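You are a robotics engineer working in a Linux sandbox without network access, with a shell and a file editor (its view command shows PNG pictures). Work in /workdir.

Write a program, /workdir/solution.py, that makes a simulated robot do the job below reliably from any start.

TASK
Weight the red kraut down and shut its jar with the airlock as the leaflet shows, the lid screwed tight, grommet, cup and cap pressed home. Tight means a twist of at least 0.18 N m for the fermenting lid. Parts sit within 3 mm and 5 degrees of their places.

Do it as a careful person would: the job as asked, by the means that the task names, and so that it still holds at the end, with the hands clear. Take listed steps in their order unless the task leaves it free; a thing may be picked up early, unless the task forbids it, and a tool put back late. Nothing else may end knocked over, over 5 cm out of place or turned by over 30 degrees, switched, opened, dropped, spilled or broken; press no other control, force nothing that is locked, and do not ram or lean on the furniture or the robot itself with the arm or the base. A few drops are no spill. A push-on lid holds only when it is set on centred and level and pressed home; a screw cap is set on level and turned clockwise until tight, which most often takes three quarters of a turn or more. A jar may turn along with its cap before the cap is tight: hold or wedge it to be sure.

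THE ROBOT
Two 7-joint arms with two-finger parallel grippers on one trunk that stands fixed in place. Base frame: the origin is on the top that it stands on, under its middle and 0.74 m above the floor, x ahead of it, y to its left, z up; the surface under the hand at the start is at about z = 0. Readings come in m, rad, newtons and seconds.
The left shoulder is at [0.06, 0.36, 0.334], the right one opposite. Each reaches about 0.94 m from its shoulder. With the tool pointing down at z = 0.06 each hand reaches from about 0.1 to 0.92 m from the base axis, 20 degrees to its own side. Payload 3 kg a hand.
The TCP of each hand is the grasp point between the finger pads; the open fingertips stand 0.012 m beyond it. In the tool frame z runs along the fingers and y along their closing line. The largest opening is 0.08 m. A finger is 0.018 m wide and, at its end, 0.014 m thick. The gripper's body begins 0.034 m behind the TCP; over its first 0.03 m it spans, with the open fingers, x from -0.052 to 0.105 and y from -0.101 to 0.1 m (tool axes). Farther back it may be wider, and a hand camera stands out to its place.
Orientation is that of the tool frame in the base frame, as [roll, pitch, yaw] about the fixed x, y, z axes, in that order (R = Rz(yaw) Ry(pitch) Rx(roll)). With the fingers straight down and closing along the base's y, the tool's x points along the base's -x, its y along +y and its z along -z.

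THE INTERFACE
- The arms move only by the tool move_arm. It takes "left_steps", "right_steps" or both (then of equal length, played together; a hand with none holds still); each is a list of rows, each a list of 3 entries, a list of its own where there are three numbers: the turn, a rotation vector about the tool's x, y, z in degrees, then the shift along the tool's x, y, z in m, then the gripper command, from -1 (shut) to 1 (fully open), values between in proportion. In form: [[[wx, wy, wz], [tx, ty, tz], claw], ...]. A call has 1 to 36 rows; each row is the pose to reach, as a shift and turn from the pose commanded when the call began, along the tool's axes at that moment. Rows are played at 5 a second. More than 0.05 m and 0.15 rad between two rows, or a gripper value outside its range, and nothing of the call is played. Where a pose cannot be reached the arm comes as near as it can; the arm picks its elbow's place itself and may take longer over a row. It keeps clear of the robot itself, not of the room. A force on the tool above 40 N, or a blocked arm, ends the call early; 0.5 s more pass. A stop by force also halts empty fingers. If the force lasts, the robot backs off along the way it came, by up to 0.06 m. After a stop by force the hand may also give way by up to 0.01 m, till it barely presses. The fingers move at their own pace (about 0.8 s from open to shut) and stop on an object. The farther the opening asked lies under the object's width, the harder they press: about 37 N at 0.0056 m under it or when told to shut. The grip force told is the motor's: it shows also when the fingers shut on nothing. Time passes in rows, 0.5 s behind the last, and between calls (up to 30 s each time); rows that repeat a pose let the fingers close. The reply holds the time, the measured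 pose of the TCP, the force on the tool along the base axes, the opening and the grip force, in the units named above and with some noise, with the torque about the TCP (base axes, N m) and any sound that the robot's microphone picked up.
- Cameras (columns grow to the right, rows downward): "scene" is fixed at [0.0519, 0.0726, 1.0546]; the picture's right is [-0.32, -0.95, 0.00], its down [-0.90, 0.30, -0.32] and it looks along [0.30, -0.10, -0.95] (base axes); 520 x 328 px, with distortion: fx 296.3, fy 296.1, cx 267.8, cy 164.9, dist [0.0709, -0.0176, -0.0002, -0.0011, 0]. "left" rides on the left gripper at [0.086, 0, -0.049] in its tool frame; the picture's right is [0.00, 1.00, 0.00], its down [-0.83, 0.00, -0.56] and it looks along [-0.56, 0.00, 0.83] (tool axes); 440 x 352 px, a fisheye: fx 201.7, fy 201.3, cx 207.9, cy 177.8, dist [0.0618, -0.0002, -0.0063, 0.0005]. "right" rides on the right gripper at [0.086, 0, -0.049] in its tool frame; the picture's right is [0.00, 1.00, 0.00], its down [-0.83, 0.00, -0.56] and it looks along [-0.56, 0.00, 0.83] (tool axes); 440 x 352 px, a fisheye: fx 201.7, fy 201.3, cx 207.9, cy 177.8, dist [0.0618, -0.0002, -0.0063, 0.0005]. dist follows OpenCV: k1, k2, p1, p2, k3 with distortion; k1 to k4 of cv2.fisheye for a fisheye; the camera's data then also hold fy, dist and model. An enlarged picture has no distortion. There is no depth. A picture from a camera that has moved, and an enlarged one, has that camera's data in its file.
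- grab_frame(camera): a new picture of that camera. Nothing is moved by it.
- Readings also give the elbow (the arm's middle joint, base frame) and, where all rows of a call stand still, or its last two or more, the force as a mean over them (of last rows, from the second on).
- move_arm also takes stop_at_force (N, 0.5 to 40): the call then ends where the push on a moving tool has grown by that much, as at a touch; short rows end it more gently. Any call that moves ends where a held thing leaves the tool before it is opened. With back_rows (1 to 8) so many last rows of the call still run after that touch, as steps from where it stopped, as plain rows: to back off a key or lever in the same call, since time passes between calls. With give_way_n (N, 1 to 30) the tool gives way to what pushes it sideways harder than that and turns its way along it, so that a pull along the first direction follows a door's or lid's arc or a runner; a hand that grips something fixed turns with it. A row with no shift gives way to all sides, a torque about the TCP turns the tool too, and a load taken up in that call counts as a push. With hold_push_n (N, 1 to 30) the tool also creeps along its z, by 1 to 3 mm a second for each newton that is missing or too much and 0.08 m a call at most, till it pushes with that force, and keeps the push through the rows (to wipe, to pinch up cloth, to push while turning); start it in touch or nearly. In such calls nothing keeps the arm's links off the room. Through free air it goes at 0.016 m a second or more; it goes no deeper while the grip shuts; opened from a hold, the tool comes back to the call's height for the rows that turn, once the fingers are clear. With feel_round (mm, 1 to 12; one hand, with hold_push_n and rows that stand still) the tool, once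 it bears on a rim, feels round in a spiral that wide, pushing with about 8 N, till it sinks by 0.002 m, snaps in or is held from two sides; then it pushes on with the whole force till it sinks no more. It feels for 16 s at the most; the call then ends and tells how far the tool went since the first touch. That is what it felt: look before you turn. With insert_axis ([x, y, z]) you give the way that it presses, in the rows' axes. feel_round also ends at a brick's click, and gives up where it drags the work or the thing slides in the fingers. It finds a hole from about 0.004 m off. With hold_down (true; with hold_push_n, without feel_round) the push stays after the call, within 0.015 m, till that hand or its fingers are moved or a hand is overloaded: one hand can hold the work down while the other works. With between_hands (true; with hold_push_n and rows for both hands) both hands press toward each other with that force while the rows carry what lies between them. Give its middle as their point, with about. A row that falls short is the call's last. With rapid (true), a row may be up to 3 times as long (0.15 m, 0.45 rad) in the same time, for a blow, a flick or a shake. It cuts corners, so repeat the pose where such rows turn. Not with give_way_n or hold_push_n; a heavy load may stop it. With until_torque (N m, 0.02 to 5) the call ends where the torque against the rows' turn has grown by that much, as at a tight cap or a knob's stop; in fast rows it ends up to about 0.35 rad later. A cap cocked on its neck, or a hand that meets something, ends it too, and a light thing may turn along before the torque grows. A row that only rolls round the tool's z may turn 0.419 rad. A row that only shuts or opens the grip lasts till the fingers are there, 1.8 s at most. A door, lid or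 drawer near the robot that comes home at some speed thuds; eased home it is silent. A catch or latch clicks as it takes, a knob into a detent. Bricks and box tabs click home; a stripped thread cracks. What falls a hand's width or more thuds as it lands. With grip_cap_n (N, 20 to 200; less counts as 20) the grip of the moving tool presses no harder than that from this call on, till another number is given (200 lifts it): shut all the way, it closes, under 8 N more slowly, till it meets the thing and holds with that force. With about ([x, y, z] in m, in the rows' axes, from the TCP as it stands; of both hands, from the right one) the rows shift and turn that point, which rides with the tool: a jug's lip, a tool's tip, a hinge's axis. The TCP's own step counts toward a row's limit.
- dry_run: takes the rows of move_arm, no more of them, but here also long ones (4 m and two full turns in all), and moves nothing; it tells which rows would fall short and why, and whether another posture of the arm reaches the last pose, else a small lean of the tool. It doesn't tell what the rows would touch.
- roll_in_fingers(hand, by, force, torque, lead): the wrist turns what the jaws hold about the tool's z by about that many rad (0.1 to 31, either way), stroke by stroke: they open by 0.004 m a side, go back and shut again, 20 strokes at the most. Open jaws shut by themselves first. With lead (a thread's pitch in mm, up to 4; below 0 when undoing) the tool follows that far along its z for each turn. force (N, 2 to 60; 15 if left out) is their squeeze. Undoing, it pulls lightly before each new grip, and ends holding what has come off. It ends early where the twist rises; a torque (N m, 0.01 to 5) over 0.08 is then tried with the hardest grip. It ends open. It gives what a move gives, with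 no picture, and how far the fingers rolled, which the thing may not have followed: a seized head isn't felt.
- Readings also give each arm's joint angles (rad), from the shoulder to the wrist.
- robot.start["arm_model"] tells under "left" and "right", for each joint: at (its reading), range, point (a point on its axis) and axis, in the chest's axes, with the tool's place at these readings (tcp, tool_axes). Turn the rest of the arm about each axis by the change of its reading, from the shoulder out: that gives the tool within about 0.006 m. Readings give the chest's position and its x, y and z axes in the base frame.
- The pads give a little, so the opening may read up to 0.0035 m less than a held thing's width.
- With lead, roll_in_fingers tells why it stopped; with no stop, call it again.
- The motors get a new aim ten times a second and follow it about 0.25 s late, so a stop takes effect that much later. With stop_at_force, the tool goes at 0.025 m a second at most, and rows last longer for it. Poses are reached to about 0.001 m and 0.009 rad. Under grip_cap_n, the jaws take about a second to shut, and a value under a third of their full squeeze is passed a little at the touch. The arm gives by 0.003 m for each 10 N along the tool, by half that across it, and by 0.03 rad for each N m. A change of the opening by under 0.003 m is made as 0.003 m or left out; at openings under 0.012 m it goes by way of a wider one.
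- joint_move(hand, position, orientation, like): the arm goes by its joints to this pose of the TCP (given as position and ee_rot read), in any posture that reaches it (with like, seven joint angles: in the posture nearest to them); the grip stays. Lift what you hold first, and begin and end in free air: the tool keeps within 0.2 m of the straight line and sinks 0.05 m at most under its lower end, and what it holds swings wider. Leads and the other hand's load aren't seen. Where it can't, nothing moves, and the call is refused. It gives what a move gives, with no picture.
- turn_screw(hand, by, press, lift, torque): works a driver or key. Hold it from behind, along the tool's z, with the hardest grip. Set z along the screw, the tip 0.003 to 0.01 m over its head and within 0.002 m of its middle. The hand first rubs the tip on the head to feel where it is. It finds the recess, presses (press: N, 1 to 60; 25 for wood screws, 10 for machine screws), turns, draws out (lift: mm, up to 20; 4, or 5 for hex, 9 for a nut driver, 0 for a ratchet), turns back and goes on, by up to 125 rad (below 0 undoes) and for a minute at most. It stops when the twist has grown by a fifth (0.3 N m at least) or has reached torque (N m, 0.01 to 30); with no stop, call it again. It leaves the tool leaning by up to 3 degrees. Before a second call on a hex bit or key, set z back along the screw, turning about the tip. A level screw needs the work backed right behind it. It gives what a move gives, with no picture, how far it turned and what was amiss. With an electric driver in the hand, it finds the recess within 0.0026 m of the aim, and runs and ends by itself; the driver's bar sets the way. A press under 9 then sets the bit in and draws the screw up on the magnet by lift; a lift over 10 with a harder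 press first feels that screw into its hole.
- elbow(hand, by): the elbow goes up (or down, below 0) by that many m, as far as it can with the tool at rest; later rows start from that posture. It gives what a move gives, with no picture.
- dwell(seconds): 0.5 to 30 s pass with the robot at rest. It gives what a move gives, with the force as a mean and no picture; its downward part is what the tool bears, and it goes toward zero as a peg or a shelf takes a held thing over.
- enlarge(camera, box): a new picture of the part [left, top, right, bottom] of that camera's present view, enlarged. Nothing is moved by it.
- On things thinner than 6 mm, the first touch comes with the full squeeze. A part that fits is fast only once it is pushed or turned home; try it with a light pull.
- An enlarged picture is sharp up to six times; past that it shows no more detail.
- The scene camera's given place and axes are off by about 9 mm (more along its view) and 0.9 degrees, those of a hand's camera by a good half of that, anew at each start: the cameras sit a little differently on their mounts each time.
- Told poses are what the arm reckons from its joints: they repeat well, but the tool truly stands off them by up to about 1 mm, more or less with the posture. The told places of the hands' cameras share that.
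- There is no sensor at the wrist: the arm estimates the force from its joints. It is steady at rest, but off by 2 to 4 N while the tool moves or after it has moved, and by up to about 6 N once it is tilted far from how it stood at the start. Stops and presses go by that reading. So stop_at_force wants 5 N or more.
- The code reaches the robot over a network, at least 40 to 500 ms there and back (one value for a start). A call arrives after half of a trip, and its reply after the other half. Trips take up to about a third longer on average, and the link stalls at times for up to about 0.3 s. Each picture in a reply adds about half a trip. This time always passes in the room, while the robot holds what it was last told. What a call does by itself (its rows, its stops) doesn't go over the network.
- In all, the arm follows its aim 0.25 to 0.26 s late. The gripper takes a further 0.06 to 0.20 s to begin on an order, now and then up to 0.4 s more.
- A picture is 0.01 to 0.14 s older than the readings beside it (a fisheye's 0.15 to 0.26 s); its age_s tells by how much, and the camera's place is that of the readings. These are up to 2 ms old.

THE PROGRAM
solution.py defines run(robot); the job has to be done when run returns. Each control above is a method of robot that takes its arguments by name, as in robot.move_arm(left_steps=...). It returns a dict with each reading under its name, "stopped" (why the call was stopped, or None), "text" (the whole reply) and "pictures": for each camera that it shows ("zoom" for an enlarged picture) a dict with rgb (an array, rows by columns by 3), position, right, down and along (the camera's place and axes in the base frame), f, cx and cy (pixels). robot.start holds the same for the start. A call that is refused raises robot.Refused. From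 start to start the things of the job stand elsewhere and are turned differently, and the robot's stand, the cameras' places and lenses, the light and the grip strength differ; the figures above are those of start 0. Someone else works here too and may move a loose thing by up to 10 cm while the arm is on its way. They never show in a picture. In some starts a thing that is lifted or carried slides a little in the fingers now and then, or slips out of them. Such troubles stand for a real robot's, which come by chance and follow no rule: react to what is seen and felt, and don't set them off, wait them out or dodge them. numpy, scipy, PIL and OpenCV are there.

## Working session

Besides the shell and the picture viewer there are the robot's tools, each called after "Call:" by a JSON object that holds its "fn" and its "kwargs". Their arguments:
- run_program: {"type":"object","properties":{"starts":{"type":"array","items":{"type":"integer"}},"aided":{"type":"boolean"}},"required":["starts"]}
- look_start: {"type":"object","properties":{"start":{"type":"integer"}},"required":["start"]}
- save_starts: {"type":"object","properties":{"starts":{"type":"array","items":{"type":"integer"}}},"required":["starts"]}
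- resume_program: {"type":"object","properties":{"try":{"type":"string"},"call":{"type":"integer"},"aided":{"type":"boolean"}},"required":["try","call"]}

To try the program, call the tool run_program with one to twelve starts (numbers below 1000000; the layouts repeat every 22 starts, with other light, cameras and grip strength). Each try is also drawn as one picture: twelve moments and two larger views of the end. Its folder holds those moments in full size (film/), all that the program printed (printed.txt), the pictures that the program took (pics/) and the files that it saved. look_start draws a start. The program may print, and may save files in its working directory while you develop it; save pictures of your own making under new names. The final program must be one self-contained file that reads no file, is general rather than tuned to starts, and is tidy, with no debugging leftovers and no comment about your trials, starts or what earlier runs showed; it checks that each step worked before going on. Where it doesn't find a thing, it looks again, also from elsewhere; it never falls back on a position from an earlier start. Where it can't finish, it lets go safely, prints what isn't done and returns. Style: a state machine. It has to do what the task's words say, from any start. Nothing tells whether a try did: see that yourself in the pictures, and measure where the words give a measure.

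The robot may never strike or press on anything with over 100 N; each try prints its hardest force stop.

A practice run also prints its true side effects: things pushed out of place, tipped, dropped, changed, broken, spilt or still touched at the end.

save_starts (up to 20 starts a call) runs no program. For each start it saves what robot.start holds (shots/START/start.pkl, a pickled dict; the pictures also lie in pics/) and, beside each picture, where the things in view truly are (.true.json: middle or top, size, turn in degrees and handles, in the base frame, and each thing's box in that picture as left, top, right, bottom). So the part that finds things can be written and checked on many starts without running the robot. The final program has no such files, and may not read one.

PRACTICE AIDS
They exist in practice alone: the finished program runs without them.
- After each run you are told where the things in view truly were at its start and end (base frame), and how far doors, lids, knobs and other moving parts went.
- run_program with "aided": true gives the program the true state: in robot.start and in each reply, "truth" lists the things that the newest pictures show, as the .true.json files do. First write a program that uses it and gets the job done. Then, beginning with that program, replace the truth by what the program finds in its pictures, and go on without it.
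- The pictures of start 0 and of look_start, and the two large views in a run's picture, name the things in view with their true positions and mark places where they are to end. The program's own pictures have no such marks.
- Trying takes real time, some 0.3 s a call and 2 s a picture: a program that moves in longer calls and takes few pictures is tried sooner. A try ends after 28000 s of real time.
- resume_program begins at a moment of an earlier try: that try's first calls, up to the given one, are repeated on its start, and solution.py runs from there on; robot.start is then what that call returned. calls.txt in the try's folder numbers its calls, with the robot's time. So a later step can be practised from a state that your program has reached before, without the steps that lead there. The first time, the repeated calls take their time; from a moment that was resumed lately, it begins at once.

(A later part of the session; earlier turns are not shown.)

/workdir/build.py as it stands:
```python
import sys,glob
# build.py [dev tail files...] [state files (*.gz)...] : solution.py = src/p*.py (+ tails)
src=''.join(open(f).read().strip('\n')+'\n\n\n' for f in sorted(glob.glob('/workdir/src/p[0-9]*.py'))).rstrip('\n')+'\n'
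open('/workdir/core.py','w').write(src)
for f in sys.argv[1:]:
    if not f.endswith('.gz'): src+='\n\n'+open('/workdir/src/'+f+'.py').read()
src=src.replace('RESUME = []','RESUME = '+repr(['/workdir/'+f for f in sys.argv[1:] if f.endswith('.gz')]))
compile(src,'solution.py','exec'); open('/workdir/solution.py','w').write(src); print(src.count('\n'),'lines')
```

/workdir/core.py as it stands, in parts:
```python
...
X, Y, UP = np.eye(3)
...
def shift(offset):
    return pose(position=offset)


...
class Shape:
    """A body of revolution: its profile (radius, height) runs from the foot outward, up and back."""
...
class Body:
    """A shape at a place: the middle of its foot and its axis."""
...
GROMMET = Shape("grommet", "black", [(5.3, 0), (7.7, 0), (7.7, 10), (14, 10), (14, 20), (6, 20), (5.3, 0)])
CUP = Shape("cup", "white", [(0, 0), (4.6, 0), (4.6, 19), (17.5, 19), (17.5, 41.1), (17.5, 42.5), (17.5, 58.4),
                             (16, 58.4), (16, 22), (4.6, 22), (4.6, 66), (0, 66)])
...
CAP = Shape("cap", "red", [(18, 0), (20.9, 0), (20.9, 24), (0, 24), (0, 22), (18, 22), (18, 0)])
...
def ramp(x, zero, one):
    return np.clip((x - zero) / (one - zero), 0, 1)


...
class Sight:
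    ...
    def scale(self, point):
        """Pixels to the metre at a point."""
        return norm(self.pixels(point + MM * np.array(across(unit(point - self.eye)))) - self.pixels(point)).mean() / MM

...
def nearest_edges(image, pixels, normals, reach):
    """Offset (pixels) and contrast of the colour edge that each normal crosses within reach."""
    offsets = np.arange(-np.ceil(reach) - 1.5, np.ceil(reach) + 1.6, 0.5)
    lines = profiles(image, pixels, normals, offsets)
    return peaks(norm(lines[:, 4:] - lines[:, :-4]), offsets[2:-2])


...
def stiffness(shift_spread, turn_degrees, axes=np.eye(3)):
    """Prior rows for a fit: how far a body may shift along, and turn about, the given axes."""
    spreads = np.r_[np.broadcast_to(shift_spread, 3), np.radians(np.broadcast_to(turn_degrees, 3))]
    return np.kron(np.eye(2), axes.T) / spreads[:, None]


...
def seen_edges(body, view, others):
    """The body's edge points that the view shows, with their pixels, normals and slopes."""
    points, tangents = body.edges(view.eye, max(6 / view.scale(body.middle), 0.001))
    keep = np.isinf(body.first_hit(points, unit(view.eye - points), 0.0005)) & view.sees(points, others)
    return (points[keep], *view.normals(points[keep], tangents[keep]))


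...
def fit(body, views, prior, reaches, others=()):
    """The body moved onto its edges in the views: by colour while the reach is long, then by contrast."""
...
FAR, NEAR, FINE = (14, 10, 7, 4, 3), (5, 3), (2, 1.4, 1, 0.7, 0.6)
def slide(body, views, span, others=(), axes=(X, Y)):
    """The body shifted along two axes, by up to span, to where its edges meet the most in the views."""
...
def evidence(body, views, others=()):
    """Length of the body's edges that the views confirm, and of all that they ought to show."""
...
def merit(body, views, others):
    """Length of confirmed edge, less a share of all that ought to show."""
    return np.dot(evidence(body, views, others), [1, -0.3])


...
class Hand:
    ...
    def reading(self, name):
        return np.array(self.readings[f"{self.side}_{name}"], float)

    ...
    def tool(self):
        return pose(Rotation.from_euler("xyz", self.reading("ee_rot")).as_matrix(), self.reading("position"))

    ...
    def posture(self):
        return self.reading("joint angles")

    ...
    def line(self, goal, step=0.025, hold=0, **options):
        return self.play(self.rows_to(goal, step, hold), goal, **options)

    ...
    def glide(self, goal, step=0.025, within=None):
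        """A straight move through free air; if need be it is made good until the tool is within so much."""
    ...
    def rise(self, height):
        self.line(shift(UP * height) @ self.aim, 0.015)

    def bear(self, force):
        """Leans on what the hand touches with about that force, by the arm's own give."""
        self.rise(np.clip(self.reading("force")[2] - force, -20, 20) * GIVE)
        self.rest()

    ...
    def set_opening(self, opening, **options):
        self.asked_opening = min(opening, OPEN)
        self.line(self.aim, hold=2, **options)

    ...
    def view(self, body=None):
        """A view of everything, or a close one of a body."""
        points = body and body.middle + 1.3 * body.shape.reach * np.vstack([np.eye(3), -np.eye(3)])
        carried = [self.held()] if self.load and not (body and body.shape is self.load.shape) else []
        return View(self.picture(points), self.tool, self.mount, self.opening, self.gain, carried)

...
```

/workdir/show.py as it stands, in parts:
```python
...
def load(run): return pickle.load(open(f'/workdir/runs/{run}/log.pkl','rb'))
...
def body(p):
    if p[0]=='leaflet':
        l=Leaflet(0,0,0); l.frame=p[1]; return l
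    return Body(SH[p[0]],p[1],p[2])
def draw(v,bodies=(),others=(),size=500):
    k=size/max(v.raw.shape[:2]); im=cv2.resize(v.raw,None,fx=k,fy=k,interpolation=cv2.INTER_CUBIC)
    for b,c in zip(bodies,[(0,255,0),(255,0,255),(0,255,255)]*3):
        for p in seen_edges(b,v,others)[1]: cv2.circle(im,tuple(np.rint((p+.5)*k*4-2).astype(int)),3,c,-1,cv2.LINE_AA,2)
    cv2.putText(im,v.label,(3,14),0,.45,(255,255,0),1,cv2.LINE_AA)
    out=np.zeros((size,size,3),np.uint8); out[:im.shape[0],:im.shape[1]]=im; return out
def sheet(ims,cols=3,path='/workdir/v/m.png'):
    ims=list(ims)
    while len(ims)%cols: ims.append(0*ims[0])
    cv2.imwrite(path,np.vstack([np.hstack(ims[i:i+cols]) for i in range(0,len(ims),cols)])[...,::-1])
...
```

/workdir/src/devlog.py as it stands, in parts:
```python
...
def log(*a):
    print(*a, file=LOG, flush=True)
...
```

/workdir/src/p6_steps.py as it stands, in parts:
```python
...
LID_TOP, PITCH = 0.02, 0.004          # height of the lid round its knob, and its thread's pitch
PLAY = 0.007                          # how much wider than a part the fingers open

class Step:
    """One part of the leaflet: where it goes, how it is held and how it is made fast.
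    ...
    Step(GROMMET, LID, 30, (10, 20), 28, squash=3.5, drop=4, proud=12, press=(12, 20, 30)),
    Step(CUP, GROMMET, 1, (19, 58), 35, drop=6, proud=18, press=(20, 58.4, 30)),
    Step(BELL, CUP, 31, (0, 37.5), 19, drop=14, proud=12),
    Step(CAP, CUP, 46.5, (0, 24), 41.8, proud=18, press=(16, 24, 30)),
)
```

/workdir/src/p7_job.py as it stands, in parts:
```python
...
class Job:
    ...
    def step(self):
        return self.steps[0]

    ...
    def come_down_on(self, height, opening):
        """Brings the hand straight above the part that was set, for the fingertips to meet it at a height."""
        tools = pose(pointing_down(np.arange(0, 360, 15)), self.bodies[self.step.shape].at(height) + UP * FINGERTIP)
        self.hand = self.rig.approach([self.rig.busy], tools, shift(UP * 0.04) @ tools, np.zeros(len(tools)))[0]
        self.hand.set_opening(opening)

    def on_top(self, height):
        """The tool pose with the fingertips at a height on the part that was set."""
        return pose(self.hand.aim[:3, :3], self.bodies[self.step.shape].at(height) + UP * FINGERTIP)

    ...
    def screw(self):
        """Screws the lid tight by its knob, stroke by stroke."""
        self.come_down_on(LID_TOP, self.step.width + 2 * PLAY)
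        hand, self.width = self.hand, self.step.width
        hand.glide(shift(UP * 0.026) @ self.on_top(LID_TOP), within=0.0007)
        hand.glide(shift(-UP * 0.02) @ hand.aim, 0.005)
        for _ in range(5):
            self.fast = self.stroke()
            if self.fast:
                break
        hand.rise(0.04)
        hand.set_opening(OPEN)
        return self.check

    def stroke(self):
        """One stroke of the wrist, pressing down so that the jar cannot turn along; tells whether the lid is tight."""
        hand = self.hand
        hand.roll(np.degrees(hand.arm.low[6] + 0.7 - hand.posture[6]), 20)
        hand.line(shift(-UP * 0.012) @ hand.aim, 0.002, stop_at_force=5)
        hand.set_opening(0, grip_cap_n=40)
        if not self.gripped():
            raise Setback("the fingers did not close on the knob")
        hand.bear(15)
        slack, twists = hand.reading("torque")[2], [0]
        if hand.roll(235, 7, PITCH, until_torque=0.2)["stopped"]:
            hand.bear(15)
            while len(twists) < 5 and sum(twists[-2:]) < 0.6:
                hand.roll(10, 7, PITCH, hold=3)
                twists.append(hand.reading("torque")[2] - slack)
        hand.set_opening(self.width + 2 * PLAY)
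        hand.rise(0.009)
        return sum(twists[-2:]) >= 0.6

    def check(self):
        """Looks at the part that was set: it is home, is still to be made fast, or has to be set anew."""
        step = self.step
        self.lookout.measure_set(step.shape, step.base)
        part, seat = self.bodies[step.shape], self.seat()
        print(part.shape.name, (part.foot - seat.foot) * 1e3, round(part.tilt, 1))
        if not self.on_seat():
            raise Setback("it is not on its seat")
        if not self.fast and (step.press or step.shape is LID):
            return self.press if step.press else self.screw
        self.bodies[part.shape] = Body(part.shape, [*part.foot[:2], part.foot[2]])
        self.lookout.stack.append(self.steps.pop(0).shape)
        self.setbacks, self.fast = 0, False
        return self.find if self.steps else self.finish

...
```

```bash
cd /workdir && python3 - <<'EOF'
def sub(path, old, new, count=1):
    s=open(path).read(); assert old in s, (path, old); open(path,'w').write(s.replace(old,new,count))
p='/workdir/src/p7_job.py'
s=open(p).read()
a=s.index('        hand.bear(15)\n        slack'); b=s.index('    def check(self):')
s=s[:a]+'''        for degrees, step in ((175, 5), (24, 1.5)):         # a rise of the twist counts if it is felt twice
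            hand.bear(18)
            tight = "torque grew" in (hand.roll(degrees, step, PITCH, until_torque=TWIST)["stopped"] or "")
            if not tight:
                break
        hand.set_opening(self.width + 2 * PLAY)
        hand.rise(0.009)
        return tight

'''+s[b:]
open(p,'w').write(s)
sub(p,"for _ in range(5):\n            self.fast = self.stroke()","for _ in range(6):\n            self.fast = self.stroke()")
p='/workdir/src/p6_steps.py'
sub(p,"PLAY = 0.007  ","TWIST = 0.27                          # N m at which the lid is taken as tight; the task asks for 0.18\nPLAY = 0.007  ")
sub(p,"Step(CUP, GROMMET, 1,","Step(CUP, GROMMET, 1.8,")
sub(p,"Step(CAP, CUP, 46.5,","Step(CAP, CUP, 51,")
EOF
cat > src/probe.py <<'EOF'
def tr(hand, *names):
    hand.view()
    log('   TRUTH', ' '.join(f"{n[:9]}:{np.array(t['centre']) * 1e3}t{t.get('tilt')}y{t.get('yaw')}" for n, t in TRUTH.items() if any(k in n for k in names) and 'board' not in n and 'leaf' not in n), 'q7', round(hand.posture[6], 2), 'T', hand.reading('torque') * 100, 'F', hand.reading('force'))
def probe(job):
    job.come_down_on(LID_TOP, job.step.width + 2 * PLAY)
    hand = job.hand; job.width = job.step.width
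    hand.glide(shift(UP * 0.026) @ job.on_top(LID_TOP), within=0.0007)
    hand.glide(shift(-UP * 0.02) @ hand.aim, 0.005)
    roll = hand.roll
    def logged(*a, **k):
        r = roll(*a, **k)
        if k: tr(hand, 'kraut jar', 'lid')
        return r
    hand.roll = logged
    for _ in range(6):
        if job.stroke(): break
    hand.line(shift(-UP * 0.012) @ hand.aim, 0.002, stop_at_force=5)
    hand.set_opening(0, grip_cap_n=40)
    hand.bear(18)
    for _ in range(9):
        hand.roll(-3, 1.6, hold=3)
    hand.set_opening(job.width + 2 * PLAY)
    hand.rise(0.04)
EOF
python3 build.py devlog probe runs/020_start1/state_248.gz
```

```text
1904 lines
```

Call:
{"fn": "resume_program", "kwargs": {"try": "020_start1", "call": 248, "aided": true}}

```text
start 1: the program ran to its end; ended at 502 s after 70 calls; force stops 0; side effects: none; picture: runs/024_start1/film.png
truly, at the start (base frame, m): kraut jar middle [0.272, -0.041, 0.061], turned 98.0 degrees; packing disc middle [0.177, 0.197, 0.025], turned 3.0 degrees; pickling weight middle [0.278, 0.356, 0.021], turned 136.0 degrees; jar seal middle [0.376, 0.135, 0.015], turned 152.0 degrees; airlock bell middle [0.283, -0.312, 0.029], turned 122.0 degrees; fermenting lid middle [0.235, -0.216, 0.03], turned -89.0 degrees; rubber grommet middle [0.328, -0.31, 0.02], turned -25.0 degrees; airlock cup middle [0.434, -0.257, 0.028], turned -57.0 degrees; airlock cap middle [0.427, -0.324, 0.023], turned 166.0 degrees; kraut jar leaflet middle [0.582, 0.037, 0.133], turned -87.0 degrees; kraut jar parts board middle [0.311, -0.245, 0.015], turned -89.0 degrees; blue t-shirt middle [0.285, -0.566, 0.028], its own corners (two of the hem, then the upper outer ends) [[0.222, -0.548, 0.002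], [0.251, -0.635, 0.002], [0.281, -0.662, 0.001], [0.241, -0.484, 0.001]], the middle of its top edge [0.385, -0.587, 0.002], 20% lying open
truly, at the end (base frame, m): kraut jar middle [0.273, -0.04, 0.061], turned 100.0 degrees; packing disc middle [0.274, -0.04, 0.103], turned 83.0 degrees; pickling weight middle [0.274, -0.039, 0.106], turned -112.0 degrees; airlock bell middle [0.283, -0.312, 0.029], turned 122.0 degrees; fermenting lid middle [0.273, -0.04, 0.129], turned 63.0 degrees; rubber grommet middle [0.328, -0.31, 0.02], turned -25.0 degrees; airlock cup middle [0.431, -0.26, 0.027], turned -139.0 degrees; airlock cap middle [0.427, -0.324, 0.023], turned 166.0 degrees; kraut jar parts board middle [0.311, -0.245, 0.015], turned -89.0 degrees; kraut jar parts board middle [0.315, 0.23, 0.005], turned -90.0 degrees; kraut jar leaflet middle [0.582, 0.037, 0.133], turned -87.0 degrees
```

```bash
cd /workdir && ./lg 024_start1 "" 90 200 | sed -e 's/ r move / /; s/\[ *-*0\. *-*0\. *-*0\. *\] //' | grep -E "TRUTH|until|Trace|Err"
```

```text
 #260 t410 36r [ 0. 0. 175.] [0. 0. 1.9] c0 until_torque=0.27 -> [272.7 -41.1 145.2] F[-3.1 -6.5 17.1] Tz-0.02 w47.9 g37 
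 TRUTH kraut jar:[272. -41. 61.]t0y98.0 fermentin:[272. -41. 133.]t0y51.0 q7 0.06 T [ 9. 13. -2.] F [-3.1 -6.5 17.1]
 #269 t430 36r [ 0. 0. 175.] [0. 0. 1.9] c0 until_torque=0.27 -> [272.7 -40.9 143.3] F[-2.4 -5.6 15.6] Tz0.03 w46.6 g37 
 TRUTH kraut jar:[272. -41. 61.]t0y98.0 fermentin:[272. -41. 131.]t0y-124.0 q7 0.14 T [-5. 1. 3.] F [-2.4 -5.6 15.6]
 #278 t450 36r [ 0. 0. 175.] [0. 0. 1.9] c0 until_torque=0.27 -> [273.1 -40.2 141.6] F[-3.7 -5.6 15.9] Tz0.10 w46.9 g37 
 TRUTH kraut jar:[272. -41. 61.]t0y98.0 fermentin:[273. -41. 129.]t0y61.0 q7 0.14 T [ 1. 6. 10.] F [-3.7 -5.6 15.9]
 #287 t464 36r [ 0. 0. 175.] [0. 0. 1.9] c0 until_torque=0.27 -> [272.7 -40.3 141.1] F[-1.3 -0.9 3.7] Tz0.14 w47.3 g37 stopped in row 7 (right hand): the torque grew by the amount asked; the co
 TRUTH kraut jar:[272. -41. 61.]t0y99.0 fermentin:[272. -41. 128.]t0y37.0 q7 -2.49 T [47. 31. 14.] F [-1.3 -0.9 3.7]
 #291 t468 17r [ 0. 0. 24.] [0. 0. 0.3] c0 until_torque=0.27 -> [272.4 -40.2 141.1] F[-0.5 0.4 1.2] Tz0.02 w47.3 g37 stopped in row 2 (right hand): the torque grew by the amount asked; the comm
 TRUTH kraut jar:[272. -40. 61.]t0y99.0 fermentin:[272. -40. 128.]t0y37.0 q7 -2.49 T [3. 3. 2.] F [-0.5 0.4 1.2]
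 TRUTH kraut jar:[273. -40. 61.]t0y100.0 fermentin:[273. -40. 128.]t0y39.0 q7 -2.53 T [-44. -42. -63.] F [-2.1 -4. 13.8]
 TRUTH kraut jar:[273. -40. 61.]t0y100.0 fermentin:[273. -40. 129.]t0y42.0 q7 -2.59 T [ 7. 5. -7.] F [-3.3 -4.6 15.1]
 TRUTH kraut jar:[273. -40. 61.]t0y100.0 fermentin:[273. -40. 129.]t0y45.0 q7 -2.65 T [-15. 12. -2.] F [ 1.1 -3.5 13.3]
 TRUTH kraut jar:[273. -40. 61.]t0y100.0 fermentin:[273. -40. 129.]t0y48.0 q7 -2.7 T [-10. 9. 3.] F [ 2.3 -3.8 13.5]
 TRUTH kraut jar:[273. -40. 61.]t0y100.0 fermentin:[273. -40. 129.]t0y51.0 q7 -2.75 T [ 5. 35. 4.] F [ 0.9 -4.6 14. ]
 TRUTH kraut jar:[273. -40. 61.]t0y100.0 fermentin:[273. -40. 129.]t0y54.0 q7 -2.8 T [-10. 15. 6.] F [ 1.5 -4.2 13.5]
 TRUTH kraut jar:[273. -40. 61.]t0y100.0 fermentin:[273. -40. 129.]t0y57.0 q7 -2.85 T [-6. 3. 1.] F [-0.9 -3.4 14. ]
 TRUTH kraut jar:[273. -40. 61.]t0y100.0 fermentin:[273. -40. 129.]t0y60.0 q7 -2.91 T [ 4. 11. 2.] F [-0.3 -5.6 14. ]
 TRUTH kraut jar:[273. -40. 61.]t0y100.0 fermentin:[273. -40. 129.]t0y63.0 q7 -2.96 T [1. 4. 0.] F [ 0.4 -6.7 16.8]
```

```bash
cd /workdir && cat > /tmp/t_cup.py <<'EOF'
import sys; sys.path.insert(0,'/workdir')
from show import *
L=load(sys.argv[1]); ims=[]
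for F in map(int,sys.argv[2:]):
    kind,st,vs,start,res,others=L['fits'][F]; b=body(res or start); others=[body(o) for o in others]
    v=view(L,vs[0]); size=600; k=size/max(v.raw.shape[:2]); im=draw(v,size=size)
    _,pixels,normals,_=seen_edges(b,v,others); scale=v.scale(b.middle); slack=max(0.0005*scale,1)
    miss,strength=nearest_edges(v.rgb,pixels,normals,2.5*slack); g=ramp(strength,3,12)*ramp(abs(miss),1.5*slack,.7*slack)
    for p,x in zip(pixels,g): cv2.circle(im,tuple(np.rint((p+.5)*k*4-2).astype(int)),5,(int(255*(1-x)),int(200*x),0),-1,cv2.LINE_AA,2)
    ims.append(im)
sheet(ims,3)
EOF
python3 /tmp/t_cup.py 022_start1 40 31 25 32 21 34
```

```text
(no output)
```

View /workdir/v/m.png

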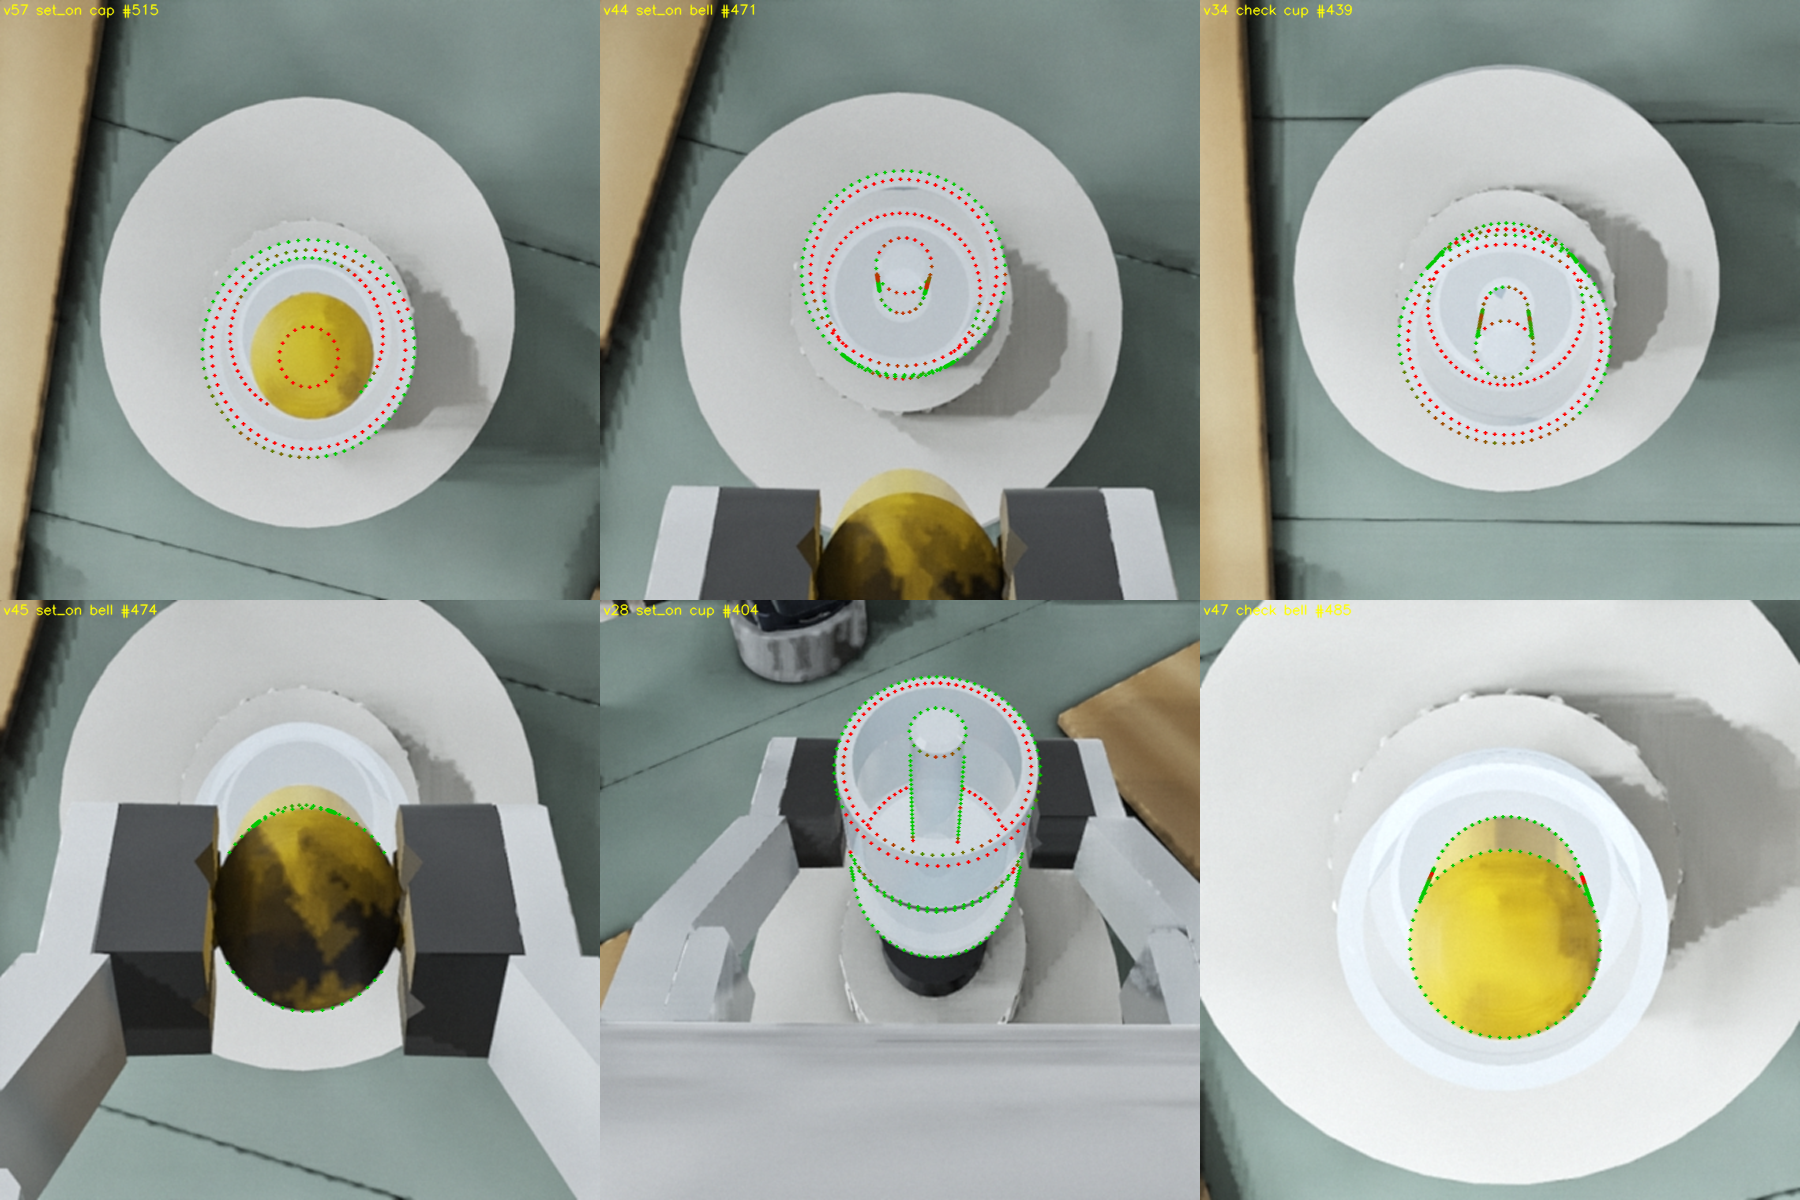

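```bash
cd /workdir && python3 build.py >/dev/null && cat > /tmp/t_b.py <<'EOF'
import sys; sys.path.insert(0,'/workdir')
from show import *
np.set_printoptions(precision=1,suppress=True)
L=load('022_start1')
kind,st,vs,start,res,others=L['fits'][32]; b=body(start); views=[view(L,i) for i in vs]
axes=views[0].tool[:3,:3]; prior=stiffness([0.002,0.0005,0.003],[1,4,1],axes)
for s in [b, slide(b,views,0.01,(),(axes[:,0],axes[:,2])), fit(b,views,prior,NEAR)]:
    f=fit(s,views,prior,FINE); print((s.foot-b.foot)*1e3,(f.foot-b.foot)*1e3,round(f.tilt,1),np.array(evidence(f,views))*1e3,merit(f,views,())*1e3)
print('start',np.array(evidence(b,views))*1e3)
ims=[draw(views[0],[b],size=600)]
# cup profile
L2=load('020_start1')
cases=[(L,21),(L,23),(L,25),(L,31),(L2,28),(L2,30),(L2,31),(L2,34)]
cases=[(body(l['fits'][F][4]),[view(l,i) for i in l['fits'][F][2]],[body(o) for o in l['fits'][F][5]]) for l,F in cases]
def score(ri,zf,rp=4.6,zp=66):
    sh=Shape('cup','white',[(0, 0), (4.6, 0), (4.6, 19), (17.5, 19), (17.5, 41.1), (17.5, 42.5), (17.5, 58.4),(ri, 58.4), (ri, zf), (rp, zf), (rp, zp), (0, zp)])
    return np.array([np.divide(*evidence(Body(sh,b.foot,b.axis),v,o)) for b,v,o in cases])
for ri in (13.5,14,14.5,15,15.5,16):
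    print(ri,[round(score(ri,zf).mean(),3) for zf in (20,21,22,23,24,25,26)])
sheet(ims,1)
EOF
python3 /tmp/t_b.py
```

```text
[0. 0. 0.] [ 0.1  0.  -0.2] 0.2 [ 87.7 102. ] 57.112492581543115
[0. 0. 0.] [ 0.1  0.  -0.2] 0.2 [ 87.7 102. ] 57.112492581543115
[ 2.7  0.9 -0.2] [ 2.6  0.8 -0.6] 4.1 [103.3 104. ] 72.0798825610905
start [ 85.3 101. ]
13.5 [np.float64(0.682), np.float64(0.681), np.float64(0.682), np.float64(0.688), np.float64(0.688), np.float64(0.683), np.float64(0.676)]
14 [np.float64(0.708), np.float64(0.707), np.float64(0.709), np.float64(0.711), np.float64(0.707), np.float64(0.699), np.float64(0.696)]
14.5 [np.float64(0.764), np.float64(0.772), np.float64(0.774), np.float64(0.772), np.float64(0.766), np.float64(0.762), np.float64(0.764)]
15 [np.float64(0.757), np.float64(0.76), np.float64(0.757), np.float64(0.748), np.float64(0.741), np.float64(0.742), np.float64(0.746)]
15.5 [np.float64(0.661), np.float64(0.653), np.float64(0.643), np.float64(0.641), np.float64(0.646), np.float64(0.651), np.float64(0.652)]
16 [np.float64(0.638), np.float64(0.632), np.float64(0.632), np.float64(0.635), np.float64(0.642), np.float64(0.643), np.float64(0.64)]
```

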